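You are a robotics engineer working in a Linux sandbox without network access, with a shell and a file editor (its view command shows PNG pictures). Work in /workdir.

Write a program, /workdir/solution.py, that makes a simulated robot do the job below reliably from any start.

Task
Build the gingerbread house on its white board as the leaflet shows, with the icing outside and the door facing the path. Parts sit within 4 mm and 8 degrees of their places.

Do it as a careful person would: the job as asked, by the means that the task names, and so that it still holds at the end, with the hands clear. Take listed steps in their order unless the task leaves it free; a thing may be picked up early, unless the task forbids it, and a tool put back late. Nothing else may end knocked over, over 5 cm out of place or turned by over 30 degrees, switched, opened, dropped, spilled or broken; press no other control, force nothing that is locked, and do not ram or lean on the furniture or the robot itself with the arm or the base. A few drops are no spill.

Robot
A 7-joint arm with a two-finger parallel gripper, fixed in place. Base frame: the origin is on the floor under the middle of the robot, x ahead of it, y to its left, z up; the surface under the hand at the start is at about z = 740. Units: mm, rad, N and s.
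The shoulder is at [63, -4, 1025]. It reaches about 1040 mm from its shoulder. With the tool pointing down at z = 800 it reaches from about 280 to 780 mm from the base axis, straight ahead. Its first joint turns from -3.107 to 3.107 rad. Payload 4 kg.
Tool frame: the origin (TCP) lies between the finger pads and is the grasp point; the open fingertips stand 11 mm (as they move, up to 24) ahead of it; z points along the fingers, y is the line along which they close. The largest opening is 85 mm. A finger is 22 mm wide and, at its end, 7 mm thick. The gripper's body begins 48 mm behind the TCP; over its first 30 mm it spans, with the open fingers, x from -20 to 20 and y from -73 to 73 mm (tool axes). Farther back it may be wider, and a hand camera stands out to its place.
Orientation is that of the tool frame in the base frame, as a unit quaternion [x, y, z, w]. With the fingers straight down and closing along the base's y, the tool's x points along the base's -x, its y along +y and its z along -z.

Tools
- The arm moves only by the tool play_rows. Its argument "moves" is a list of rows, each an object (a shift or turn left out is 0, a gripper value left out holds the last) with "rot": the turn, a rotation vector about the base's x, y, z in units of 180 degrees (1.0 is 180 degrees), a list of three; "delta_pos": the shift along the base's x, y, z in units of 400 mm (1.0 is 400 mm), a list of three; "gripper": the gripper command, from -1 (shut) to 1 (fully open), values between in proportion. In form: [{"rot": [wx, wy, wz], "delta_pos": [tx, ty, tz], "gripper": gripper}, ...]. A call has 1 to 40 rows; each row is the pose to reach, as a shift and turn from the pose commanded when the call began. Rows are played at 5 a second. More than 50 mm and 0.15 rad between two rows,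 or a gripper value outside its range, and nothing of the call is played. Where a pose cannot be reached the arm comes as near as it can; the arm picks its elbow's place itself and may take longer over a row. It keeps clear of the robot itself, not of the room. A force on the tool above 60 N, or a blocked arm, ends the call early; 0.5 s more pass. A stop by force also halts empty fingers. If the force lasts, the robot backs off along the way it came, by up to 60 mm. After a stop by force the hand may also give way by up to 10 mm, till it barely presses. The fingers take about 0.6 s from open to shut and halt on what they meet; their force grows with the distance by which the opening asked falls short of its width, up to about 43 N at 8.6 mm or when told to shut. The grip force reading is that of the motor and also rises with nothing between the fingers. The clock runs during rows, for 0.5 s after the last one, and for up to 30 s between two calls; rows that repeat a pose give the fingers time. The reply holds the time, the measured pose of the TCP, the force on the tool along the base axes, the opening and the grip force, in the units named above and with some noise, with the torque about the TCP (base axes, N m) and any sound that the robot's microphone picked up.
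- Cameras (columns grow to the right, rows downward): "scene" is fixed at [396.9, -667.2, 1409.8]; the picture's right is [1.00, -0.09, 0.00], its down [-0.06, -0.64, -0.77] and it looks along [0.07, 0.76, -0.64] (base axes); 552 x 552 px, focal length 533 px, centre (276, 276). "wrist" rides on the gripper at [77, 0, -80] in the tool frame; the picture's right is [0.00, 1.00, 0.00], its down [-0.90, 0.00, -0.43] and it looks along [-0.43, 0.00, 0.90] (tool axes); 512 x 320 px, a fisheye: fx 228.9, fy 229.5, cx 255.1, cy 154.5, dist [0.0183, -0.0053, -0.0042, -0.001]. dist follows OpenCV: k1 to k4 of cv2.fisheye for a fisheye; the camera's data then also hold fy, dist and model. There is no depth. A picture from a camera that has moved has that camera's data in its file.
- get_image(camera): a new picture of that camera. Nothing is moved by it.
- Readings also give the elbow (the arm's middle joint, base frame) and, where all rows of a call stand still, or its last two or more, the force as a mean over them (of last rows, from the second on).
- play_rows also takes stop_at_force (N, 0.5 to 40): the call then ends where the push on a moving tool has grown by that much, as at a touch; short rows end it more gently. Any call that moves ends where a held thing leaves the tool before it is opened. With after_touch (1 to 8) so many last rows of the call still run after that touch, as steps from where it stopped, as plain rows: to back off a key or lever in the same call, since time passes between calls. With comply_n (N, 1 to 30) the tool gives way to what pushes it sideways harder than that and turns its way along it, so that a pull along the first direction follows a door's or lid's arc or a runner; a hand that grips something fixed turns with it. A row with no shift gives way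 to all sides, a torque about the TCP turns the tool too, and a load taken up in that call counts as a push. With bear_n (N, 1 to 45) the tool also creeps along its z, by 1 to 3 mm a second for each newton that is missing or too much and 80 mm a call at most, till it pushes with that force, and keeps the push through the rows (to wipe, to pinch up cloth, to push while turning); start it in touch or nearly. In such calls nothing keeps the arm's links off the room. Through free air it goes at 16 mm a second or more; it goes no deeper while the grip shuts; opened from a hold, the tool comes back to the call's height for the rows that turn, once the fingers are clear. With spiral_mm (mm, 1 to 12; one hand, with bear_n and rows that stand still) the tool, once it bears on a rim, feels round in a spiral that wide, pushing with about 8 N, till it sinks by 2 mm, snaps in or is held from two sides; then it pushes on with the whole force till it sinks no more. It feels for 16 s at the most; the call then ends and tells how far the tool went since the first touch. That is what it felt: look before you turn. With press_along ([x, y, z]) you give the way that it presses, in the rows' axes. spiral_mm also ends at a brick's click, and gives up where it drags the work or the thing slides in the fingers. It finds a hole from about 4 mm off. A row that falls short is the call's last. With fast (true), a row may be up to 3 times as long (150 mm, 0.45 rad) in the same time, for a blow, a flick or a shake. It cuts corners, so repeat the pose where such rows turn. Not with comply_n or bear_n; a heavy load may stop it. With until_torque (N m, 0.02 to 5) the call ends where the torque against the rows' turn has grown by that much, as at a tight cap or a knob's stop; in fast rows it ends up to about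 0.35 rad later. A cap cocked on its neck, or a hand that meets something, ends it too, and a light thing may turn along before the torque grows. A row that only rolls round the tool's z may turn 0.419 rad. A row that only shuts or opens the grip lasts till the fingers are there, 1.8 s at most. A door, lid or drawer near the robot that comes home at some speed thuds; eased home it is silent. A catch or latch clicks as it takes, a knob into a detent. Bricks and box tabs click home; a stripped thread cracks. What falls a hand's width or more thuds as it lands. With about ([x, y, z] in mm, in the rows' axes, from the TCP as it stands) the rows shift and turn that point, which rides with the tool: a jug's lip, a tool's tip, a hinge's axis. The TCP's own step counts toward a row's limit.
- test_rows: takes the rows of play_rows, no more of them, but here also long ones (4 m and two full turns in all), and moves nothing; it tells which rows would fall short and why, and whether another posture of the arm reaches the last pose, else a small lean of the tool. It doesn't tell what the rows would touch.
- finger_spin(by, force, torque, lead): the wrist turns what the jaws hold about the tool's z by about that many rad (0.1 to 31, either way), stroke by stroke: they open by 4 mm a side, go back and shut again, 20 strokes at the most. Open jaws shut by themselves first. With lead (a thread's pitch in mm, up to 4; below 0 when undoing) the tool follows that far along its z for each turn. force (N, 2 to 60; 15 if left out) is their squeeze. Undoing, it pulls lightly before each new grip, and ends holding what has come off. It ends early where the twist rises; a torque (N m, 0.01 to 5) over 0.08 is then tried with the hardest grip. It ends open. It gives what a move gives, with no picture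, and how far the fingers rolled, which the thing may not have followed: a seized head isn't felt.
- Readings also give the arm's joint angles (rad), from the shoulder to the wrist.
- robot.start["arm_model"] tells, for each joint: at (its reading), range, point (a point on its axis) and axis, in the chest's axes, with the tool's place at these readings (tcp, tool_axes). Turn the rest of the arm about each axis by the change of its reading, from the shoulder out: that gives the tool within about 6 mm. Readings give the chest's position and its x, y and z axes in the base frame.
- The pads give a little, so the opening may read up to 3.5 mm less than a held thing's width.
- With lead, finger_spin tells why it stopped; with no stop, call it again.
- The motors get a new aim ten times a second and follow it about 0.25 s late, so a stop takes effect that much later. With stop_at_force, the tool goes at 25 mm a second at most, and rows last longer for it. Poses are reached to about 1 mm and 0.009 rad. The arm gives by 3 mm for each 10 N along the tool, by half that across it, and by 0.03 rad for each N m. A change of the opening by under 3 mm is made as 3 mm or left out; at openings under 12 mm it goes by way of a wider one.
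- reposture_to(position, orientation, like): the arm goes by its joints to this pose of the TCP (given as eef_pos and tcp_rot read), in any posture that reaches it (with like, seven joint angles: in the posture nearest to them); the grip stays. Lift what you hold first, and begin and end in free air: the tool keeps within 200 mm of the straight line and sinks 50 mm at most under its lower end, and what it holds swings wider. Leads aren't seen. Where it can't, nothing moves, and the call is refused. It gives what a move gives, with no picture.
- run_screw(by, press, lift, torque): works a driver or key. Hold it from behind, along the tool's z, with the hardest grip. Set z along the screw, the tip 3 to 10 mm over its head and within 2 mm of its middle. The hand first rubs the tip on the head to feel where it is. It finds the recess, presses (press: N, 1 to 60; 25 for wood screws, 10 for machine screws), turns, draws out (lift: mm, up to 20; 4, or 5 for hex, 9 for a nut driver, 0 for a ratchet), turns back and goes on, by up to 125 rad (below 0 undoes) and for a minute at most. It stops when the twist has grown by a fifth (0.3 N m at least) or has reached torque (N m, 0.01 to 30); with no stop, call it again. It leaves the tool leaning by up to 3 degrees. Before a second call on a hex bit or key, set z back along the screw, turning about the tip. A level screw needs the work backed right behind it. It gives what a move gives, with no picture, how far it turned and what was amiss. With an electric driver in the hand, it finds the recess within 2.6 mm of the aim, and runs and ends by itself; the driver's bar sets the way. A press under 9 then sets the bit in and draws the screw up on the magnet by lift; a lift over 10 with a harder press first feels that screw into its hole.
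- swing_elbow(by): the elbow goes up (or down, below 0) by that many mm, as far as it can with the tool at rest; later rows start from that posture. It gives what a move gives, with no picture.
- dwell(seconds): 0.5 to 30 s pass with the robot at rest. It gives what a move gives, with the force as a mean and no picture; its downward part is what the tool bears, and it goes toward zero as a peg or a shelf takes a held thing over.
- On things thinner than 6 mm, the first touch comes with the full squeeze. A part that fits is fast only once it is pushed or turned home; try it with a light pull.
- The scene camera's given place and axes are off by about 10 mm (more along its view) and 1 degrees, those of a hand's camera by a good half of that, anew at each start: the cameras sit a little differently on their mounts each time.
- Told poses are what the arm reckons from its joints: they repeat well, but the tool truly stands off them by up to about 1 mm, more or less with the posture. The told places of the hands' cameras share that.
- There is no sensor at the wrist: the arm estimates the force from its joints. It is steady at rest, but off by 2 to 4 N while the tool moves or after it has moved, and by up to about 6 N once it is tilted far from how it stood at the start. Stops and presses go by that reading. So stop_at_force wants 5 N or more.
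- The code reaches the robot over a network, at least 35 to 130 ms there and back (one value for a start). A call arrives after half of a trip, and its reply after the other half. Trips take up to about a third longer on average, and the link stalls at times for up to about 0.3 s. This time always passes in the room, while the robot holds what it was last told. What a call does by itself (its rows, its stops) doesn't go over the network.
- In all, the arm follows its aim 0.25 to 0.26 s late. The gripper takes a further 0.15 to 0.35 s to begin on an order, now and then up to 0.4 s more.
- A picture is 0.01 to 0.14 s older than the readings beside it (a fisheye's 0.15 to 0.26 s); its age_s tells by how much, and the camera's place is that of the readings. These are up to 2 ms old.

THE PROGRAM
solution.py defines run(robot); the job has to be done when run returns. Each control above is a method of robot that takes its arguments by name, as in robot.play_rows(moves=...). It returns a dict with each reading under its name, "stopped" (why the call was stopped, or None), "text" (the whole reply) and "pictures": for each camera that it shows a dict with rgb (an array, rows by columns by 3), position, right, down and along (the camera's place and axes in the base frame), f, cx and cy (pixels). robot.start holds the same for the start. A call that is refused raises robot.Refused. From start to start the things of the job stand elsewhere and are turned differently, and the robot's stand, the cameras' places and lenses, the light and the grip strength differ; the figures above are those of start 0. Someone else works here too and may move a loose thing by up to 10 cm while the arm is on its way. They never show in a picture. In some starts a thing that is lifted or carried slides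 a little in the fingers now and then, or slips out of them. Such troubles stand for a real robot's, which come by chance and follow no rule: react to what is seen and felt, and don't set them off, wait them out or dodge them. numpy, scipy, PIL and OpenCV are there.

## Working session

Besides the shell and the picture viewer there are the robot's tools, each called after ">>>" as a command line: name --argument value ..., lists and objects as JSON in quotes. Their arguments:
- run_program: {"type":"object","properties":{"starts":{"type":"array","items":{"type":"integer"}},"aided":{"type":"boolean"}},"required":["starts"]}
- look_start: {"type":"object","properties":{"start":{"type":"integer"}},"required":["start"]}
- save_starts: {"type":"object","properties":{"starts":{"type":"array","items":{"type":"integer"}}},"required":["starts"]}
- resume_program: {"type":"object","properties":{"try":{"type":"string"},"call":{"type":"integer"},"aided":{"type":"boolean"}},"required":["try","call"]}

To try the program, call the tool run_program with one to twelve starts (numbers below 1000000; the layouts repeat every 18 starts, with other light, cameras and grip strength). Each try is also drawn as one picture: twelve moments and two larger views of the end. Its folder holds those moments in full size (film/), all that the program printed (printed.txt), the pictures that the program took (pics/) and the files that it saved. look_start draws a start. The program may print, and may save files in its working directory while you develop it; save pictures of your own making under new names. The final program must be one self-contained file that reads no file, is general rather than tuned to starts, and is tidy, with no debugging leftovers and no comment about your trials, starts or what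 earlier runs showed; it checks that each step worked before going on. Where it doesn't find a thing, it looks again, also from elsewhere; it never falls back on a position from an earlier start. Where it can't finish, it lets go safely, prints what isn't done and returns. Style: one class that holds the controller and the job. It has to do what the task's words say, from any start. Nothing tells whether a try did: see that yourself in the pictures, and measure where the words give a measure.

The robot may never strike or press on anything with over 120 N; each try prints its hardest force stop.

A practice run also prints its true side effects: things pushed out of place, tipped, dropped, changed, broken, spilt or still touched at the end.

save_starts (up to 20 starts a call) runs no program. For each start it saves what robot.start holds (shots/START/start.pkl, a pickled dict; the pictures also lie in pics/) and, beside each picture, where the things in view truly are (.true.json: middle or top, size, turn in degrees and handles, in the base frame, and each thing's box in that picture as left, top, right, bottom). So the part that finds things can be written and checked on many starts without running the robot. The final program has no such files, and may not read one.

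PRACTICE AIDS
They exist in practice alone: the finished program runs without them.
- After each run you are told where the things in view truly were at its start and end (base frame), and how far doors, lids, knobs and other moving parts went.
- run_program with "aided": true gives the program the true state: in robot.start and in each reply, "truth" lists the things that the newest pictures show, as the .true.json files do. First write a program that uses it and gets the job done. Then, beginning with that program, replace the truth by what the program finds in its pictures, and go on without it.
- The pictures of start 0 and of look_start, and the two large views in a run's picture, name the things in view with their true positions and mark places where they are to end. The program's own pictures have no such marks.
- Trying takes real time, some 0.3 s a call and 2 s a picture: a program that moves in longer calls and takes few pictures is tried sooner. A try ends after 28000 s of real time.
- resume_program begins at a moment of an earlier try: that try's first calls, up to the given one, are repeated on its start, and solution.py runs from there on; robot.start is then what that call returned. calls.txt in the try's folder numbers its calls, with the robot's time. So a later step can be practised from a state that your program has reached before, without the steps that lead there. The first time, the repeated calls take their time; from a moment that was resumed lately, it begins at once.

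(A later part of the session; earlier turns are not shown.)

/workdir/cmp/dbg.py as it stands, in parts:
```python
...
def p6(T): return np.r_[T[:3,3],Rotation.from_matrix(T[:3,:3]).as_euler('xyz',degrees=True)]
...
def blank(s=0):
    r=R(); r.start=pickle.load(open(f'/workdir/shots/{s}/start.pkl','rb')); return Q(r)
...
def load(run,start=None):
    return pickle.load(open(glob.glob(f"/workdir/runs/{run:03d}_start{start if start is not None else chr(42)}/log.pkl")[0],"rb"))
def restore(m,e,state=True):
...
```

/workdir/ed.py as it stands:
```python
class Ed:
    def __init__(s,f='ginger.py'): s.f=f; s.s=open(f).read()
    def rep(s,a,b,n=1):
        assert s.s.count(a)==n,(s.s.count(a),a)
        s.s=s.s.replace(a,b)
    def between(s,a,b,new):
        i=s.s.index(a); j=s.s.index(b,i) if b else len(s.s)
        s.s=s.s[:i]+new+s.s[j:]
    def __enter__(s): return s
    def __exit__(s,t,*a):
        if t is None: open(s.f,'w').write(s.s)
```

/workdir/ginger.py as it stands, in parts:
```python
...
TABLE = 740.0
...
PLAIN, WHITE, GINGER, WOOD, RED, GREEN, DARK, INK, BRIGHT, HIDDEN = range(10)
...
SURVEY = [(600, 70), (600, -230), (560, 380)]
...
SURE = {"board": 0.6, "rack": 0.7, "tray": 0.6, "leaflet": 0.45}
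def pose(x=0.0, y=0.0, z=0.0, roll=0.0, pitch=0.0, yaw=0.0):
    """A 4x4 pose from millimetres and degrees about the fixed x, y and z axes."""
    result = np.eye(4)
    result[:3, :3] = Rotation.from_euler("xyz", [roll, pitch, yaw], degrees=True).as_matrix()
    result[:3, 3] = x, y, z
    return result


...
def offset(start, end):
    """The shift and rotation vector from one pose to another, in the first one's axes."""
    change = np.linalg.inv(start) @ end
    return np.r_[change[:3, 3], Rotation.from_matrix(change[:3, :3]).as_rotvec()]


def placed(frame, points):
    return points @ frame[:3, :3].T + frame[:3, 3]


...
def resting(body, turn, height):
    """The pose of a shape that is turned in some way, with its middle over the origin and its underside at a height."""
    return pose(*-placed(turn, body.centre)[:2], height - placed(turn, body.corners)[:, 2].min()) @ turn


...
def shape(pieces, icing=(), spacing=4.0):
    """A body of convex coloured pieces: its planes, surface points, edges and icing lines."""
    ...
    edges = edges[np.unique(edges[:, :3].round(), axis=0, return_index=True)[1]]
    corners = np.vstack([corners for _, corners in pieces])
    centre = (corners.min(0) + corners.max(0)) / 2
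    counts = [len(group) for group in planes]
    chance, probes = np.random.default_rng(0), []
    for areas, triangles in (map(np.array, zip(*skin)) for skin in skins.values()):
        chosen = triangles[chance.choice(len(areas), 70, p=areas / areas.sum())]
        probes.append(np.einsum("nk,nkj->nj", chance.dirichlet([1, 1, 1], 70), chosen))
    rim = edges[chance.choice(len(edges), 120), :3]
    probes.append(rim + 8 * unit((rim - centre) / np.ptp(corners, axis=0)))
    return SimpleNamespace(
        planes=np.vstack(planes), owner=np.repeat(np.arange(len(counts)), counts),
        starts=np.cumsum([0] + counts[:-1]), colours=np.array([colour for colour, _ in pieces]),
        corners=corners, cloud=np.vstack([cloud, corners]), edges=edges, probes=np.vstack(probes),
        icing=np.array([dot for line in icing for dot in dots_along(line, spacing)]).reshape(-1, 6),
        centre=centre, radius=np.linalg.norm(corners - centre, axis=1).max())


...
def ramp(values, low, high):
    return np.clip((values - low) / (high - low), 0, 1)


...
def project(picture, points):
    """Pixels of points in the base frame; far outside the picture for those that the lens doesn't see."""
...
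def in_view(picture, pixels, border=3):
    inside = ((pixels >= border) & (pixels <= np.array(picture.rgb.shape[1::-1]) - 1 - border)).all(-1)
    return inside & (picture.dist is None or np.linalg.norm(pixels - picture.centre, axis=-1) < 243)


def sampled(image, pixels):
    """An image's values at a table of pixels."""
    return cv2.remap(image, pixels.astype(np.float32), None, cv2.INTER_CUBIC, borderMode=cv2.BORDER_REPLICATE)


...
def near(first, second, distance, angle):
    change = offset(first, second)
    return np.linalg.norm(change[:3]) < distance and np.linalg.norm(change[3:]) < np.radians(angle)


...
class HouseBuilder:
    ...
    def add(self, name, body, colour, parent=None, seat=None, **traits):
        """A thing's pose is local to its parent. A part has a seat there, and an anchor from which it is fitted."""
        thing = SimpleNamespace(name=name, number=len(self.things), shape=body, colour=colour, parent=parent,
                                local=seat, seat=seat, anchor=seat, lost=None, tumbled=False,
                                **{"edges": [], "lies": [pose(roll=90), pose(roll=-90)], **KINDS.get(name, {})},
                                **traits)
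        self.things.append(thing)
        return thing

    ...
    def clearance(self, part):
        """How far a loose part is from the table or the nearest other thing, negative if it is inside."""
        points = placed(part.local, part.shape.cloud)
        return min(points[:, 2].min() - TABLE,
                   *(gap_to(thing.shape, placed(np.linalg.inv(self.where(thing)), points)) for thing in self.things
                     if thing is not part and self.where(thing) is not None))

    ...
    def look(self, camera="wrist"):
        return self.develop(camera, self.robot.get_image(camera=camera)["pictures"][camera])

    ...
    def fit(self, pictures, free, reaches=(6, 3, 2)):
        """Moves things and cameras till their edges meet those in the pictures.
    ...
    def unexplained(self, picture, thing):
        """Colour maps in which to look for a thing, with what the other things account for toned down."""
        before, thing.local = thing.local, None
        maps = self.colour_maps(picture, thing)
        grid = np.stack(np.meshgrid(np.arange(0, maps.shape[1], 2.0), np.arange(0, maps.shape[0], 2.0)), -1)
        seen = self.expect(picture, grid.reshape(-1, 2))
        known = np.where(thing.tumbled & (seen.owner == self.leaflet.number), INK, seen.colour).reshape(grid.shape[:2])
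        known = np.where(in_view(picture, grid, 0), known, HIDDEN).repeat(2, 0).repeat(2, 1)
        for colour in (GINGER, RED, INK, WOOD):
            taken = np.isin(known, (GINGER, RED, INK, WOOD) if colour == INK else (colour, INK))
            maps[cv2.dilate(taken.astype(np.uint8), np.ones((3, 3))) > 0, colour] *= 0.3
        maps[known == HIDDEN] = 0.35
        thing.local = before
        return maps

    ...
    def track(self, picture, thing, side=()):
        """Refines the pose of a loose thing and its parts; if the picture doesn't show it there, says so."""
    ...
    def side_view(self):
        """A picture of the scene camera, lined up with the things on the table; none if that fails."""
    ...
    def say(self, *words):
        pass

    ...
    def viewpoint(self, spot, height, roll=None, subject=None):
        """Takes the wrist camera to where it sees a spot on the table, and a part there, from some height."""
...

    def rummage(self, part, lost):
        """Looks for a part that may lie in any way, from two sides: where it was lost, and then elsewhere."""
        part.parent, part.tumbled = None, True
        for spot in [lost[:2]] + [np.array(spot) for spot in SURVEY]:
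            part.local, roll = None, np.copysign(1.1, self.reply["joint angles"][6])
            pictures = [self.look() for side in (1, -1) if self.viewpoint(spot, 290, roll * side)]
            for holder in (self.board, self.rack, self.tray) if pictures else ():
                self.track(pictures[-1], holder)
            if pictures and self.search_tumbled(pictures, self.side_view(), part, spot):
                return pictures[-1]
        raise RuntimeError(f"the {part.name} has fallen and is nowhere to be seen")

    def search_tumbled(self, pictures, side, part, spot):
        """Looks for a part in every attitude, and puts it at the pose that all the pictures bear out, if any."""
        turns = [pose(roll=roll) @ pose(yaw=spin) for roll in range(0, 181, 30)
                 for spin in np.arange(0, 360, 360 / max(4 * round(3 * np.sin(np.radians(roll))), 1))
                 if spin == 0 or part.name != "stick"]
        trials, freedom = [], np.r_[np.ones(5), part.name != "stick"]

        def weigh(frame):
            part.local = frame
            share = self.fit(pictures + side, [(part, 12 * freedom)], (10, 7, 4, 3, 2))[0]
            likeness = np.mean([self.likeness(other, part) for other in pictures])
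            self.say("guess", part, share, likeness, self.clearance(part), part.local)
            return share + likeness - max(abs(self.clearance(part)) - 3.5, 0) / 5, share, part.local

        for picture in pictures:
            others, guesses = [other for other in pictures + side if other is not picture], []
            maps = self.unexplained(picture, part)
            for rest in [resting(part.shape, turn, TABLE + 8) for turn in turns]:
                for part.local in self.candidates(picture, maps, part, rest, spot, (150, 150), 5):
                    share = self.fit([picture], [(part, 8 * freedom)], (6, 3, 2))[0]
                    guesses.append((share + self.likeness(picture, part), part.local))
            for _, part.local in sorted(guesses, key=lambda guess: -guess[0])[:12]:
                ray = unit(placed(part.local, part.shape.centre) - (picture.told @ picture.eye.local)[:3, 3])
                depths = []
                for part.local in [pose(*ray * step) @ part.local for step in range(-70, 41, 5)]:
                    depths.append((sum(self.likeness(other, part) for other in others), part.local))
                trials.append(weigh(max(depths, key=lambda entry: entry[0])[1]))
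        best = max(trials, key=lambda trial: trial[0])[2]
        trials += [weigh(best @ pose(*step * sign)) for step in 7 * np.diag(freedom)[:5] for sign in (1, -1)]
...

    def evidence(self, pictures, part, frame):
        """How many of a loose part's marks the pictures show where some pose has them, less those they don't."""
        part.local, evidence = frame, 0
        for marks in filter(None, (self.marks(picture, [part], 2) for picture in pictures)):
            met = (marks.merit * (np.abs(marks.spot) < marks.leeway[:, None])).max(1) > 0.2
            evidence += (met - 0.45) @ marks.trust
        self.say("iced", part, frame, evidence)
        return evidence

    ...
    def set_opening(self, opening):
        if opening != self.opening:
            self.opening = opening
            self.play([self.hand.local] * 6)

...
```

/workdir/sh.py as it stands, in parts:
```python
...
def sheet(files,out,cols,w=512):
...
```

```bash
cd /workdir && mkdir -p fallen && python - <<'E'
import pickle
D=pickle.load(open('fallen.pkl','rb'))
for i,d in enumerate(D):
    if 42<=i<=52 or 66<=i<=76 or i==21: continue
    if d['spot'] is None: d['spot']=d['true'][:2,3]+30
    pickle.dump(d,open(f'fallen/{i}.pkl','wb'))
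E
rm fallen.pkl; cp ginger.py old/ginger_v15.py; python - <<'E'
from ed import *
with Ed() as e:
    e.rep("        for colour in (GINGER, RED, INK, WOOD):\n            taken","        for colour in (GINGER, RED, GREEN, INK, WOOD):\n            taken")
    e.between('''    def rummage(self, part, lost):''','''    def evidence(self''','''    def rummage(self, part, lost):
        """Looks for a part that may lie in any way, from several sides: where it was lost, and then elsewhere."""
        part.parent, part.tumbled, pictures = None, True, []
        for spot, rolls in [(lost, (1.1, -1.1)), (lost, (2.4, 0))] + [(spot, (1.1, -1.1)) for spot in SURVEY]:
            part.local = None
            for roll in np.array(rolls) * np.copysign(1, self.reply["joint angles"][6]):
                if self.viewpoint(np.array(spot), 290, roll):
                    self.set_opening(85)
                    pictures = pictures[-3:] + [self.look()]
            for holder in (self.board, self.rack, self.tray) if pictures else ():
                self.track(pictures[-1], holder)
            if pictures and self.search_tumbled(pictures + self.side_view(), part, np.array(spot[:2])):
                return pictures[-1]
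        raise RuntimeError(f"the {part.name} has fallen and is nowhere to be seen")

    def traces(self, picture, part):
        """Where a picture speaks for a part (1: its colours where nothing else has them) or against it (-1)."""
        colours = np.intersect1d(part.shape.colours, (GINGER, RED, GREEN))
        shown = cv2.morphologyEx(self.unexplained(picture, part)[..., colours].max(2), cv2.MORPH_CLOSE, np.ones((4, 4)))
        return np.clip(3 * shown - 0.9, -1, 1)

    def silhouettes(self, pictures, part, spot):
        """Poses of a part near a spot, one for each attitude, that cover its traces in all pictures; the best first."""
        cell = np.clip(part.shape.radius / 14, 3.5, 5)
        border, inner, storeys = (int(length / cell) + 1 for length in (part.shape.radius, 130, 70))
        steps = cell * np.arange(-inner - border, inner + border + 1)
        grid = np.stack(np.meshgrid(TABLE + cell * np.arange(storeys + 2 * border + 1), spot[0] + steps,
                                    spot[1] + steps, indexing="ij"), -1)[..., [1, 2, 0]]
        field = sum(cv2.remap(self.traces(picture, part), project(picture, grid).astype(np.float32).reshape(
            -1, len(steps), 2), None, cv2.INTER_LINEAR) for picture in pictures).reshape(grid.shape[:3])
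        found, width = [], 2 * inner + 1
        for roll, yaw in itertools.product(np.arange(0, 181, 22.5), range(0, 360, 15)):
            for spin in np.arange(0, 360, 360 / max(4 * round(4 * np.sin(np.radians(roll))) * part.sided, 1)):
                rest = resting(part.shape, pose(roll=roll, yaw=yaw) @ pose(yaw=spin), 0)
                cells = (placed(rest, part.shape.tinted) / cell).round().astype(int) + [border, border, 0]
                score = sum(field[k:k + storeys, i:i + width, j:j + width] for i, j, k in cells)
                k, i, j = np.unravel_index(score.argmax(), score.shape)
                found.append((score[k, i, j] / len(cells) / len(pictures),
                              pose(*grid[k, i + border, j + border]) @ rest))
        return sorted(found, key=lambda entry: -entry[0])

    def search_tumbled(self, pictures, part, spot):
        """Looks for a part in every attitude, and puts it at the pose that all the pictures bear out, if any."""
        freedom, guesses, trials = np.r_[np.ones(5), part.sided], [], []

        def likeness():
            return np.mean(sorted(self.likeness(picture, part) for picture in pictures)[-2:])

        def weigh(frame):
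            part.local = frame
            share = self.fit(pictures, [(part, 12 * freedom)], (10, 7, 4, 3, 2))[0]
            self.say("guess", part, share, likeness(), self.clearance(part), part.local)
            return share + likeness() - max(abs(self.clearance(part)) - 3.5, 0) / 5, share, part.local

        for cover, part.local in self.silhouettes(pictures, part, spot)[:150]:
            guesses.append((cover + likeness() - max(abs(self.clearance(part)) - 8, 0) / 50, part.local))
        trials = [weigh(frame) for _, frame in sorted(guesses, key=lambda guess: -guess[0])[:24]]
        best = max(trials, key=lambda trial: trial[0])[2]
        trials += [weigh(best @ pose(*step * sign)) for step in 7 * np.diag(freedom)[:5] for sign in (1, -1)]
        merit, share, best = max(trials, key=lambda trial: trial[0])
        sure = min(share - 0.7, merit - 1.5) > (-0.08 if part.shape.radius > 55 else 0)
        best = max([best, best @ pose(yaw=180)], key=functools.partial(self.evidence, pictures, part))
        part.local = best if sure else None
        self.say("tumbled", part, part.local, merit, share, best)
        return sure

''')
    e.rep('''    rim = edges[chance.choice(len(edges), 120), :3]
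''','''    tinted = np.vstack([corners] + [points for colour, points in zip(skins, probes) if colour in (GINGER, RED)])
    rim = edges[chance.choice(len(edges), 120), :3]
''')
    e.rep('''probes=np.vstack(probes),
''','''probes=np.vstack(probes), tinted=tinted,
''')
    e.rep('''tinted = np.vstack([corners] + [points for colour, points in zip(skins, probes) if colour in (GINGER, RED)])''',
          '''tinted = dict(zip(skins, probes)).get(GINGER, probes[0])''')
    e.rep('''lost=None, tumbled=False,
''','''lost=None, tumbled=False, sided=name != "stick",
''')
E
cat > t69.py <<'E'
from dbg import *
import time,os
def prep(d,gi,b):
    g=d['groups'][gi]; restore(b,g[-1]); part=b.things[d['k']]
    pics=[restore(b,e,False) for e in g]; part.parent=part.local=None; part.tumbled=True
    if g[-1]['camera']=='scene':
        eye=b.eyes['scene']
        for spread,reaches in (([2,2,2,.1,.1,.1],(3,2)),([10,10,15,1,1,1],(24,14,8,4,2,2))):
            if b.fit(pics[-1:],[(eye,spread)],reaches)[0]>.62: break
            eye.local=np.eye(4)
        else: pics.pop()
    return part,pics
def err(part,T,true):
    if true is None: return 'nolabel'
    c=part.shape.centre; d=np.linalg.norm(placed(T,c)-placed(true,c)); a=np.degrees(np.linalg.norm(offset(true,T)[3:]))
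    if part.name=='stick': a=np.degrees(np.arccos(min(T[:3,2]@true[:3,2],1)))
    return ('ok ' if d<5 and a<8 else 'DIFF ')+'%.0f %.0f'%(d,a)
if __name__=='__main__':
  for i in eval(sys.argv[1]):
    if not os.path.exists(f'fallen/{i}.pkl'): continue
    d=pickle.load(open(f'fallen/{i}.pkl','rb')); b=blank(0); out={}
    b.say=lambda *w:out.__setitem__(w[0],w); t=time.time()
    part,pics=prep(d,0,b); sure=b.search_tumbled(pics,part,d['spot']); _,_,_,merit,share,T=out['tumbled']
    part.local=None; tr=[b.traces(p,part) for p in pics]
    cov=[cv2.remap(m,project(p,placed(T,part.shape.tinted))[None].astype(np.float32),None,1).mean() for m,p in zip(tr,pics)]
    print(i,part.name[:6],'SURE' if sure else 'no','%.2f %.2f'%(merit,share),np.round(cov,1),err(part,T,d['true']),p6(T).round().astype(int) if 'ok' not in err(part,T,d['true']) else '','%.0fs'%(time.time()-t),flush=True)
E
export OMP_NUM_THREADS=1 OPENBLAS_NUM_THREADS=1; (python t69.py "[115,121,122,126,127,128,129,19,22]" > o1.txt 2>&1 &  python t69.py "[0,26,27,39,54,56,58,102,109]" > o2.txt 2>&1; wait); cat o1.txt o2.txt
```

```text
115 window SURE 1.44 0.84 [ 0.8 -0.1  0.1] ok 1 1  10s
121 wall no 1.28 0.55 [1.  0.5] DIFF 3 174 [565 421 820 174  -3 -79] 7s
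122 window no 1.39 0.51 [0.4 0.2] DIFF 53 45 [587 459 821  45   3 -58] 7s
126 wall no 1.36 0.57 [0.4 0.2 0.3] DIFF 14 180 [556 293 823 161   0  90] 8s
127 window no 1.19 0.46 [0.2 0.  0.4] DIFF 61 60 [695 403 837  56 -27 -91] 8s
128 window SURE 1.64 0.77 [0.9 0.  0.9] ok 2 3  9s
129 wall SURE 1.60 0.84 [0.7 0.9 0.9] ok 0 0  8s
19 wall no 1.37 0.68 [0.9 0.5] ok 3 6  7s
22 wall no 1.06 0.42 [ 0.1 -0.   0.2] nolabel [562 369 803 120 -17 157] 8s
0 chimne SURE 1.87 0.98 [0.8 0.7 0.7] ok 0 0  11s
26 stick SURE 1.71 0.88 [0.  0.7 0.6] ok 0 2  8s
27 stick no 1.38 0.59 [ 0.   0.1 -0. ] nolabel [760  30 795 -53   4  83] 11s
39 roof SURE 1.49 0.71 [0.6 0.6 1. ] nolabel [ 627  -45  778 -133    0   -5] 11s
54 roof SURE 1.48 0.69 [0.7 0.8 0.8] nolabel [ 451   60  764 -178   -9  -39] 10s
56 roof SURE 1.53 0.75 [0.7 0.5 0.4] nolabel [450 155 800 123   0 -99] 13s
58 roof no 1.34 0.52 [-0.  -0.   0.4] nolabel [585 -16 800 153  -6  -5] 13s
102 roof SURE 1.44 0.71 [0.7 0.7 1. ] nolabel [ 636  -42  779 -126    0   -1] 11s
109 roof no 1.40 0.68 [0.4 0.9 0.8] ok 0 2  12s
```

```bash
cd /workdir && cat > t70.py <<'E'
from t69 import *
ims=[]
for i in eval(sys.argv[1]):
    d=pickle.load(open(f'fallen/{i}.pkl','rb')); b=blank(0); b.say=lambda *a:None
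    part,pics=prep(d,0,b); T=d['true']; tr=[b.traces(p,part) for p in pics]
    cov=[cv2.remap(m,project(p,placed(T,part.shape.tinted))[None].astype(np.float32),None,1).mean() for m,p in zip(tr,pics)]
    S=b.silhouettes(pics,part,d['spot'])
    print(i,np.round(cov,2),'true %.2f'%np.mean(cov),'top',np.round([S[k][0] for k in (0,20,149)],2),[(k,round(float(s),2)) for k,(s,f) in enumerate(S) if near(f@pose(*part.shape.centre),T@pose(*part.shape.centre),12,20)][:3])
    row=[]
    for p,m in list(zip(pics,tr))[:3]:
        c=project(p,placed(T,part.shape.centre)).astype(int); 
        im=np.clip(p.rgb[...,::-1]*200,0,255).astype(np.uint8); mm=cv2.cvtColor(((m+1)*127).astype(np.uint8),cv2.COLOR_GRAY2BGR)
        for q in project(p,placed(T,part.shape.tinted)): mm[int(q[1]),int(q[0])]=(0,0,255)
        row+=[cv2.resize(cv2.getRectSubPix(x,(110,110),tuple(map(float,c))),None,fx=2,fy=2) for x in (im,mm)]
    while len(row)<6: row.append(row[0]*0)
    ims+=row
sheet(ims,6)
E
python t70.py "[121,122,126,127]"
```

```text
121 [0.97 0.48] true 0.73 top [0.84 0.76 0.67] [(94, 0.7), (129, 0.68)]
122 [0.49 0.2 ] true 0.35 top [0.55 0.49 0.38] [(170, 0.37), (222, 0.35), (411, 0.27)]
126 [0.52 0.13 0.39] true 0.35 top [0.61 0.54 0.45] []
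127 [0.11 0.6  0.45] true 0.39 top [0.47 0.42 0.34] [(128, 0.35)]
```

View /workdir/v/a.png

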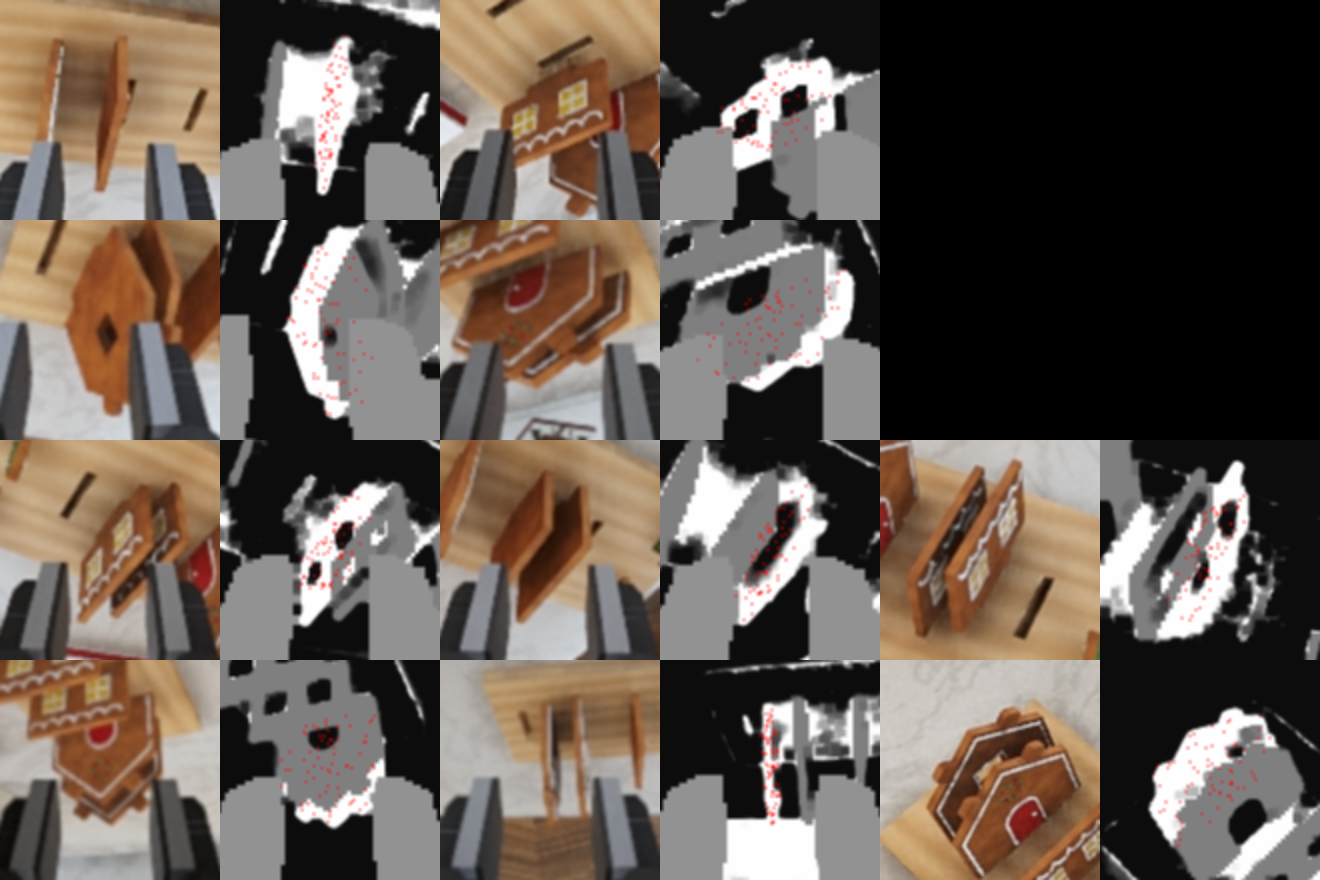

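```bash
cd /workdir && python - <<'E'
from ed import *
with Ed() as e:
    e.between('''    def traces(self, picture, part):''','''    def evidence(self''','''    def traces(self, picture, part):
        """Where a picture speaks for a part (1: its colours where nothing else has them) or against it (-1)."""
        maps = self.unexplained(picture, part)
        shown = maps[..., np.intersect1d(part.shape.colours, (GINGER, RED, GREEN))].max(2)
        near_by = cv2.morphologyEx(np.maximum(shown, maps[..., RED]), cv2.MORPH_CLOSE, np.ones((15, 15)))
        return ramp(shown, 0.3, 0.6) - ramp(near_by, 0.3, 0)

    def silhouettes(self, pictures, part, spot):
        """Poses near a spot in which a part covers its traces, the best first; it tends to lie square to a holder."""
        cell = np.clip(part.shape.radius / 14, 3.5, 5)
        border, inner, storeys = (int(length / cell) + 1 for length in (part.shape.radius, 130, 70))
        steps, heights = cell * np.arange(-inner - border, inner + border + 1), cell * np.arange(storeys + 2 * border)
        grid = np.stack(np.meshgrid(TABLE + heights, spot[0] + steps, spot[1] + steps, indexing="ij"), -1)
        pixels = [project(picture, grid[..., [1, 2, 0]].reshape(-1, len(steps), 3)) for picture in pictures]
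        field = np.mean([sampled(self.traces(picture, part), table) * in_view(picture, table)
                         for picture, table in zip(pictures, pixels)], 0, np.float32).reshape(grid.shape[:3])
        holder = min((self.board, self.rack), key=lambda holder: np.linalg.norm(holder.local[:2, 3] - spot))
        found, width = [], 2 * inner + 1
        for roll, yaw in itertools.product(np.arange(0, 181, 22.5), range(0, 360, 15)):
            for spin in np.arange(0, 360, 360 / max(4 * round(4 * np.sin(np.radians(roll))) * part.sided, 1)):
                rest = resting(part.shape, holder.local @ pose(roll=roll, yaw=yaw) @ pose(yaw=spin), 0)
                cells = (placed(rest, part.shape.tinted) / cell).round().astype(int) + [border, border, 0]
                score = sum(field[k:k + storeys, i:i + width, j:j + width] for i, j, k in cells) / len(cells)
                score[heights[:storeys] > 23] -= 0.15
                square = spin % 180 == 0 and yaw % 90 == 0 and part.sided
                for _ in range(3 if square else 1):
                    k, i, j = np.unravel_index(score.argmax(), score.shape)
                    found.append((score[k, i, j] + 0.2 * square, pose(*grid[k, i + border, j + border, [1, 2, 0]]) @ rest))
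                    score[:, max(i - 2, 0):i + 3, max(j - 2, 0):j + 3] = -1
        return [frame for _, frame in sorted(found, key=lambda entry: -entry[0])]

    def search_tumbled(self, pictures, part, spot):
        """Looks for a part in every attitude, and puts it at the pose that all the pictures bear out, if any."""
        freedom = np.r_[np.ones(5), part.sided]

        def weigh(frame, reaches=(10, 7, 4, 3, 2), leeway=3.5):
            part.local = frame
            share = self.fit(pictures, [(part, 12 * freedom)], reaches)[0]
            likeness = np.mean(sorted(self.likeness(picture, part) for picture in pictures)[-2:])
            self.say("guess", part, share, likeness, self.clearance(part), part.local)
            return share + likeness - max(abs(self.clearance(part)) / leeway - 1, 0) * 0.7, share, part.local

        def ranked(trials):
            return sorted(trials, key=lambda trial: -trial[0])

        rough = ranked(weigh(frame, (8, 4), 8) for frame in self.silhouettes(pictures, part, spot)[:120])
        trials = ranked(weigh(frame) for _, _, frame in rough[:16])
        trials += [weigh(trials[0][2] @ pose(*step * sign)) for step in 7 * np.diag(freedom)[:5] for sign in (1, -1)]
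        merit, share, best = ranked(trials)[0]
        sure = min(share - 0.7, merit - 1.5) > (-0.08 if part.shape.radius > 55 else 0)
        best = max([best, best @ pose(yaw=180)], key=functools.partial(self.evidence, pictures, part))
        part.local = best if sure else None
        self.say("tumbled", part, part.local, merit, share, best)
        return sure

''')
E
export OMP_NUM_THREADS=1 OPENBLAS_NUM_THREADS=1; (python t69.py "[115,121,122,126,127,128,129,19,22]" > o1.txt 2>&1 &  python t69.py "[0,26,27,39,54,56,58,102,109]" > o2.txt 2>&1; wait); cat o1.txt o2.txt
```

```text
115 window SURE 1.44 0.83 [0.8 0.  0.2] ok 1 0  13s
121 wall no 1.37 0.63 [1.  0.6] DIFF 5 173 [564 427 822 173  -7 -79] 9s
122 window SURE 1.72 0.92 [0.6 0.2] ok 0 0  12s
126 wall SURE 1.47 0.82 [0.6 0.4 0.6] ok 0 1  12s
127 window SURE 1.73 0.89 [0.2 0.6 0.4] ok 1 0  13s
128 window SURE 1.64 0.77 [ 0.9 -0.   0.9] ok 2 3  13s
129 wall SURE 1.60 0.84 [0.8 0.9 0.8] ok 0 0  11s
19 wall no 1.07 0.77 [0.9 0.6] DIFF 6 4 [563 415 760  -4   1 -82] 9s
22 wall SURE 1.45 0.84 [0.4 0.4 0.5] nolabel [564 402 766 -39   1 -83] 11s
0 chimne SURE 1.87 0.98 [0.9 0.8 0.8] ok 0 0  16s
26 stick SURE 1.71 0.88 [0.3 1.  0.5] ok 0 2  13s
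27 stick no 1.31 0.86 [-1.   0.9  0.1] nolabel [624 -45 802 123  -2 140] 18s
39 roof SURE 1.48 0.71 [0.8 0.6 1. ] nolabel [ 627  -45  778 -133    0   -5] 19s
54 roof SURE 1.48 0.69 [0.7 0.8 0.8] nolabel [ 451   60  764 -178   -9  -39] 15s
56 roof SURE 1.53 0.75 [0.7 0.4 0.5] nolabel [450 155 800 123   0 -99] 22s
58 roof SURE 1.68 0.83 [0.1 0.  0.5] nolabel [586 -17 797 130   0 -10] 19s
102 roof no 1.28 0.58 [0.6 1.  0.7] nolabel [ 634  -46  785 -136    1   -2] 18s
109 roof no 1.40 0.69 [0.6 0.9 0.8] ok 0 1  17s
```

```bash
cd /workdir && python - <<'E'
from ed import *
with Ed() as e:
    e.rep('''        trials = ranked(weigh(frame) for _, _, frame in rough[:16])
        trials += [weigh(trials[0][2] @ pose(*step * sign)) for step in 7 * np.diag(freedom)[:5] for sign in (1, -1)]
        merit, share, best = ranked(trials)[0]
''','''        trials, middle = ranked(weigh(frame) for _, _, frame in rough[:16]), pose(*part.shape.centre)
        shifts = [pose(*step * sign) for step in 7 * np.diag(freedom)[:5] for sign in (1, -1)]
        for changes in ([pose(roll=180), pose(pitch=180), pose(yaw=180)], shifts, shifts):
            best = trials[0][2] @ middle
            trials = ranked(trials + [weigh(best @ change @ np.linalg.inv(middle)) for change in changes])
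        merit, share, best = trials[0]
''')
E
export OMP_NUM_THREADS=1 OPENBLAS_NUM_THREADS=1; (python t69.py "range(0,131,2)" > o1.txt 2>&1 &  python t69.py "range(1,131,2)" > o2.txt 2>&1; wait); cat o1.txt o2.txt | sort -n | grep -v "SURE.* ok" | sed 's/  */ /g'; cat o1.txt o2.txt | grep -c "SURE.* ok"
```

```text
Still running in the background as job /tmp/bash_jobs.1000/0d78ca83df3d (pid 14300).
```

```bash
cat /tmp/bash_jobs.1000/0d78ca83df3d/stdout; cd /workdir; cat o1.txt o2.txt | grep "SURE.* ok" | awk '{print $4}' | sort -n | head -20 | tr '\n' ' '
```

```text
1 tree no 0.49 0.64 [-0.6 -0.7 0.2] DIFF 220 145 [ 618 112 828 -172 -19 -78] 16s
2 tree no 0.76 0.43 [-0.7 0.2 -0.8] DIFF 252 166 [ 676 -44 797 -153 9 9] 16s
3 stick no 1.30 0.51 [-1. -0.] DIFF 422 52 [507 227 765 -48 -4 167] 9s
4 stick no 0.71 0.97 [-0.2 -0. -0.2] ok 0 1 16s
5 tree no 1.15 0.63 [0.7 0.2 0.2] DIFF 70 143 [395 349 822 172 4 -98] 14s
6 tree no 1.31 0.60 [0.4 0.2 0.7] DIFF 62 50 [ 391 313 794 -176 51 -82] 14s
7 stick no 1.11 0.40 [-1. -1. -1.] DIFF 146 144 [612 136 815 157 30 -98] 15s
8 stick no 1.59 0.60 [0.1 0.1 0.2] DIFF 99 145 [571 129 761 -20 1 30] 15s
9 tree no 1.08 0.49 [-0.2 0.9 0.7] DIFF 121 79 [613 -57 763 101 37 -77] 17s
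10 tree no 1.14 0.50 [-0.1 0.9 0.8] DIFF 100 178 [620 -58 762 99 33 -78] 16s
11 stick no 1.42 0.69 [-0.3 0. -0.2] DIFF 253 27 [888 127 742 -43 -5 142] 12s
12 stick no 1.64 0.65 [ 0. 0.2 -1. ] DIFF 305 59 [828 155 751 -60 8 44] 12s
13 stick no 0.69 0.95 [-0.1 -0. -0.1] ok 2 5 15s
14 tree no 1.19 0.48 [-0.2 0.2 -0.3] DIFF 271 139 [476 64 769 35 17 0] 15s
15 tree no 0.58 0.83 [-0.2 0.6 0.4] DIFF 31 179 [459 306 754 0 0 98] 15s
16 stick no 0.86 0.49 [ 0.2 -0.7 0.2] DIFF 146 84 [ 580 -40 766 -85 0 -170] 14s
17 stick SURE 1.74 0.82 [0.8 0.2 0.3] DIFF 8 18 [465 112 763 86 -1 124] 14s
18 wall no 1.24 0.48 [0.8 0.5] DIFF 20 36 [535 443 765 35 7 -87] 9s
19 wall no 1.23 0.63 [0.9 0.6] DIFF 7 180 [ 567 413 815 -179 0 97] 9s
20 wall SURE 1.68 0.93 [0.7 0.7 0.7] DIFF 1 180 [438 375 760 -89 0 -77] 11s
22 wall SURE 1.45 0.84 [0.4 0.4 0.5] nolabel [564 402 766 -39 1 -83] 12s
27 stick no 1.32 0.87 [-1. 0.9 0. ] nolabel [ 624 -45 802 -123 2 -40] 18s
32 roof no 1.36 0.57 [0.3 0.3 0.3] DIFF 15 13 [ 450 63 803 -156 -6 -30] 24s
33 roof SURE 1.52 0.65 [0.9 0.8 1. ] DIFF 17 180 [ 523 7 762 173 -3 -179] 21s
34 roof SURE 1.72 0.79 [0.8 0.7 0.9] DIFF 0 180 [ 447 303 762 -161 2 -174] 23s
35 roof no 1.30 0.60 [1. 0.4 0.3] DIFF 5 180 [588 254 776 133 0 15] 25s
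39 roof SURE 1.49 0.71 [0.8 0.6 1. ] nolabel [ 627 -45 778 -133 0 -5] 21s
54 roof SURE 1.48 0.69 [0.7 0.8 0.8] nolabel [ 451 60 764 -178 -9 -39] 19s
56 roof SURE 1.53 0.75 [0.7 0.4 0.5] nolabel [450 155 800 123 0 -99] 27s
58 roof SURE 1.68 0.83 [0.1 0. 0.5] nolabel [586 -17 797 130 0 -10] 27s
102 roof no 1.28 0.58 [0.6 1. 0.7] nolabel [ 634 -46 785 -136 1 -2] 24s
109 roof no 1.40 0.69 [0.6 0.9 0.8] ok 0 1 23s
113 roof no 1.31 0.54 [0.8 1. 0.7] DIFF 6 179 [634 -46 785 136 -1 178] 24s
121 wall no 1.37 0.63 [1. 0.6] DIFF 5 173 [564 427 822 173 -7 -79] 11s
74
SURE SURE SURE SURE SURE 1.44 1.44 1.46 1.47 1.51 1.52 1.53 1.55 1.58 1.60 1.60 1.62 1.64 1.64 1.64 
```

```bash
cd /workdir && cat > t71.py <<'E'
from t69 import *
for i in eval(sys.argv[1]):
    d=pickle.load(open(f'fallen/{i}.pkl','rb')); b=blank(0); b.say=lambda *a:None
    part,pics=prep(d,0,b); T=d['true']; S=b.silhouettes(pics,part,d['spot']); M=pose(*part.shape.centre)
    print(i,len(pics),'true',p6(T).round())
    def w(f,reaches=(10,7,4,3,2),sp=12):
        part.local=f; sh=b.fit(pics,[(part,np.full(6,sp))],reaches)[0]
        return '%.2f %s cl%.0f %s'%(sh,np.round([b.likeness(p,part) for p in pics],2),b.clearance(part),o6(offset(T@M,part.local@M)).round())
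    print('  from true',w(T),'|',w(T,(4,2)))
    for k,f in [(k,f) for k,f in enumerate(S) if near(f@M,T@M,16,20)][:3]: print('  ',k,o6(offset(T@M,f@M)).round(),'->',w(f,(8,4)),'|',w(part.local))
E
python t71.py "[121,18,19,35,113]" | sed 's/\. / /g; s/  */ /g'
```

```text
121 2 true [561 419 765 0 0 -84.]
 from true 0.75 [0.67 0.58] cl-5 [ 2 3 -5 -4 1 2.] | 0.87 [0.82 0.59] cl1 [ 0 -0 -0 -0 0 -0.]
 9 [ 9 2 -2 -0 -0 -1.] -> 0.72 [0.65 0.58] cl-5 [ 2 3 -5 -2 2 3.] | 0.81 [0.66 0.55] cl-6 [ 4 5 -6 -2 1 1.]
 11 [-4 3 -6 -0 -0 -1.] -> 0.67 [0.66 0.59] cl-4 [ 2 3 -4 -2 2 3.] | 0.81 [0.66 0.55] cl-6 [ 4 5 -6 -2 1 1.]
 334 [ 0 7 -2 -0 -0 14.] -> 0.72 [0.68 0.62] cl-3 [ 1 2 -3 -4 2 2.] | 0.73 [0.67 0.58] cl-5 [ 2 3 -5 -4 1 2.]
18 2 true [501 438 765 -0 0 -83.]
 from true 0.51 [0.41 0.75] cl-8 [-3 -4 -8 1 -0 -0.] | 0.80 [0.79 0.77] cl-1 [ 0 0 0 -0 0 0.]
 0 [-6 10 -6 1 -0 -1.] -> 0.38 [0.53 0.87] cl-6 [-1 9 -3 8 6 -4.] | 0.80 [0.79 0.77] cl-1 [ 0 0 0 -0 0 -0.]
 9 [ 6 4 -2 1 -0 -1.] -> 0.81 [0.79 0.76] cl-1 [-0 -0 0 -0 -0 0.] | 0.51 [0.41 0.75] cl-8 [-3 -4 -8 1 -0 -0.]
 19 [-8 -3 7 1 -0 -1.] -> 0.70 [0.74 0.75] cl-3 [-1 -1 -2 1 -0 0.] | 0.51 [0.41 0.75] cl-8 [-3 -4 -8 1 -0 -0.]
19 2 true [562 416 765 -0 0 -83.]
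 from true 0.77 [0.67 0.53] cl-5 [ 3 4 -6 -2 1 1.] | 0.89 [0.8 0.56] cl0 [-0 -0 -0 0 0 -0.]
 7 [ 3 2 -2 -0 -0 -1.] -> 0.82 [0.66 0.53] cl-5 [ 3 4 -5 -3 1 1.] | 0.84 [0.67 0.52] cl-6 [ 3 4 -6 -2 1 1.]
 289 [ 7 -3 -6 -0 -0 14.] -> 0.71 [0.68 0.59] cl-4 [ 1 1 -3 -4 3 2.] | 0.77 [0.67 0.54] cl-5 [ 3 4 -6 -3 1 1.]
 808 [ 7 2 -2 -0 -0 -16.] -> 0.87 [0.8 0.57] cl0 [-0 -0 -0 0 -0 -0.] | 0.80 [0.67 0.53] cl-6 [ 3 4 -6 -2 1 1.]
35 3 true [ 587 258 779 -126 0 -165.]
 from true 0.57 [0.81 0.55 0.5 ] cl-5 [-1 2 7 -5 1 -0.] | 0.78 [0.83 0.69 0.75] cl-0 [-0 -0 0 0 0 -0.]
 1 [ 3 -7 -8 -9 -0 -1.] -> 0.52 [0.82 0.62 0.67] cl1 [ 0 -1 -1 -9 -5 2.] | 0.59 [0.81 0.54 0.51] cl-5 [-1 3 7 -4 1 -0.]
 29 [ 3 -3 -6 13 -0 -1.] -> 0.63 [0.83 0.69 0.75] cl-0 [-0 -0 -0 0 0 -0.] | 0.59 [0.81 0.52 0.52] cl-4 [-1 2 6 -6 1 -0.]
 39 [ 2 -13 7 13 -0 -1.] -> 0.75 [0.82 0.65 0.72] cl-2 [ 0 0 1 2 -0 -0.] | 0.59 [0.81 0.53 0.51] cl-4 [-1 2 6 -6 0 -0.]
113 3 true [ 636 -43 781 -129 0 -1.]
 from true 0.56 [0.75 0.62 0.69] cl-7 [ 2 5 -6 -7 -0 -4.] | 0.69 [0.84 0.73 0.7 ] cl1 [ 0 -0 -0 -0 -0 -0.]
 4 [10 4 -2 -6 -2 -3.] -> 0.57 [0.75 0.62 0.71] cl-8 [ 1 4 -6 -7 -0 -4.] | 0.57 [0.75 0.62 0.7 ] cl-8 [ 2 5 -6 -7 -0 -4.]
 11 [ 5 -11 -2 16 -3 -3.] -> 0.37 [0.77 0.6 0.5 ] cl-7 [ 0 -3 -0 10 -9 0.] | 0.58 [0.75 0.62 0.7 ] cl-8 [ 1 5 -6 -7 -0 -4.]
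 20 [-10 -7 1 16 -3 -3.] -> 0.59 [0.85 0.73 0.7 ] cl2 [-0 -0 0 0 -0 -0.] | 0.57 [0.75 0.62 0.7 ] cl-8 [ 2 5 -6 -7 -0 -4.]
```

```bash
cd /workdir && python - <<'E'
from ed import *
with Ed() as e:
    e.rep("def weigh(frame, reaches=(10, 7, 4, 3, 2), leeway=3.5):","def weigh(frame, reaches=(4, 3, 2, 2), leeway=3.5):")
    e.rep("weigh(frame, (8, 4), 8)","weigh(frame, (7, 4, 2), 8)")
    e.rep("for step in 7 * np.diag(freedom)[:5] for sign","for step in 6 * np.diag(freedom) for sign")
E
export OMP_NUM_THREADS=1 OPENBLAS_NUM_THREADS=1; (python t69.py "[18,19,121,35,113,32,33,34,109,102,39]" > o1.txt 2>&1 &  python t69.py "[54,56,58,115,122,126,127,128,129,22,26,0,17]" > o2.txt 2>&1; wait); cat o1.txt o2.txt | sed 's/  */ /g'
```

```text
18 wall SURE 1.59 0.81 [0.8 0.8] ok 0 0 11s
19 wall SURE 1.58 0.89 [1. 0.7] ok 0 0 11s
121 wall SURE 1.57 0.86 [1. 0.6] ok 0 0 11s
35 roof SURE 1.57 0.78 [1. 0.4 0.5] ok 0 0 25s
113 roof SURE 1.43 0.67 [0.7 0.8 0.9] DIFF 6 2 [ 636 -47 777 -129 0 0] 24s
32 roof SURE 1.63 0.73 [0.2 0.4 0.3] DIFF 16 4 [ 448 64 793 -148 -1 -32] 25s
33 roof SURE 1.51 0.64 [0.9 0.8 1. ] DIFF 17 180 [ 523 7 762 173 -3 -179] 24s
34 roof SURE 1.72 0.79 [0.8 0.7 0.9] DIFF 0 180 [ 447 303 762 -161 2 -174] 25s
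109 roof no 1.40 0.70 [0.7 0.9 0.8] ok 2 6 25s
102 roof no 1.40 0.67 [0.6 0.8 0.9] nolabel [ 636 -46 777 -127 0 0] 28s
39 roof SURE 1.49 0.70 [0.8 0.6 1. ] nolabel [ 627 -45 778 -133 0 -5] 25s
54 roof SURE 1.48 0.68 [0.7 0.8 0.8] nolabel [ 451 60 764 -178 -9 -39] 19s
56 roof SURE 1.52 0.74 [0.7 0.4 0.5] nolabel [450 155 800 123 0 -99] 27s
58 roof SURE 1.68 0.82 [0.1 0. 0.5] nolabel [586 -16 797 130 0 -10] 27s
115 window SURE 1.44 0.83 [0.8 0. 0.2] ok 1 0 16s
122 window SURE 1.72 0.92 [0.6 0.2] ok 0 0 12s
126 wall SURE 1.48 0.82 [0.6 0.4 0.6] ok 0 1 13s
127 window SURE 1.73 0.89 [0.2 0.6 0.4] ok 1 1 16s
128 window SURE 1.63 0.76 [ 0.9 -0. 0.9] ok 1 3 18s
129 wall SURE 1.60 0.84 [0.8 0.9 0.8] ok 0 0 15s
22 wall SURE 1.46 0.80 [0.4 0.4 0.5] nolabel [564 402 766 -38 1 -83] 16s
26 stick SURE 1.73 0.88 [0.3 1. 0.5] ok 0 2 19s
0 chimne SURE 1.87 0.98 [0.9 0.8 0.8] ok 0 0 20s
17 stick SURE 1.74 0.83 [0.8 0.2 0.3] DIFF 8 17 [466 112 761 85 -1 125] 21s
```

```bash
cd /workdir && cat > t72.py <<'E'
from t69 import *
for i,n in eval(sys.argv[1]):
    d=pickle.load(open(f'fallen/{i}.pkl','rb')); b=blank(0); out={}
    b.say=lambda *w:out.__setitem__(w[0],w)
    part,pics=prep(d,0,b); part.local=d['true']; part.tumbled=False
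    m=[p for p in b.parts if p.name==n][0]; ph=b.add(n,m.shape,m.colour); ph.tumbled=True
    sure=b.search_tumbled(pics,ph,d['spot']); _,_,_,merit,share,T=out['tumbled']
    ph.local=None; tr=[b.traces(p,ph) for p in pics]
    cov=[cv2.remap(m,project(p,placed(T,ph.shape.tinted))[None].astype(np.float32),None,1).mean() for m,p in zip(tr,pics)]
    print(i,n[:6],'SURE' if sure else 'no','%.2f %.2f'%(merit,share),np.round(cov,1),flush=True)
E
export OMP_NUM_THREADS=1 OPENBLAS_NUM_THREADS=1; (python t72.py "[(i,n) for i in (121,122,126,127,115) for n in ('wall','window gable','tree')]" > o1.txt 2>&1 &  python t72.py "[(i,n) for i in (59,104,93) for n in ('roof','chimney','stick','tree','wall')]" > o2.txt 2>&1; wait); cat o1.txt o2.txt | sed 's/  */ /g' | paste - - 
```

```text
121 wall SURE 1.43 0.64 [0.4 0. ]	121 window no 1.21 0.52 [0.2 0. ]
121 tree no 1.29 0.50 [0.5 0. ]	122 wall no 1.38 0.72 [0.1 0.1]
122 window no 1.33 0.47 [0.1 0.2]	122 tree no 1.39 0.78 [0. 0.]
126 wall SURE 1.48 0.84 [0.1 0.3 0.2]	126 window no 1.23 0.51 [0.1 0.2 0.2]
126 tree no 1.17 0.53 [0.1 0.6 0.4]	127 wall no 1.33 0.71 [0. 0.2 0.2]
127 window no 1.30 0.56 [-0. 0.1 0.1]	127 tree no 1.19 0.60 [0. 0.3 0.3]
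115 wall no 1.08 0.53 [0.2 0. 0.2]	115 window no 1.15 0.45 [ 0.2 -0.3 0.2]
115 tree no 1.21 0.64 [0.6 0. 0.2]	59 roof no 1.32 0.80 [ 0. -0. 0.1]
59 chimne no 1.43 0.73 [0.1 0. 0.2]	59 stick no 1.36 0.60 [ 0.2 -0.1 -0. ]
59 tree no 1.47 0.51 [0. 0.1 0.2]	59 wall no 1.35 0.89 [ 0. -0. 0.1]
104 roof no 1.24 0.54 [-0. 0. 0.2]	104 chimne no 1.25 0.47 [0. 0.2 0. ]
104 stick SURE 1.79 0.83 [-0. 0.2 -0.1]	104 tree no 1.28 0.54 [ 0. 0.1 -0. ]
104 wall no 1.18 0.60 [-0. 0.4 0.2]	93 roof no 1.34 0.68 [ 0. -0. 0.3]
93 chimne no 0.96 0.49 [ 0.1 -0. 0.3]	93 stick no 1.13 0.88 [-0. 0. -0.8]
93 tree no 1.41 0.66 [ 0.1 -0. 0.1]	93 wall no 1.31 0.65 [ 0.1 -0. 0.3]
```

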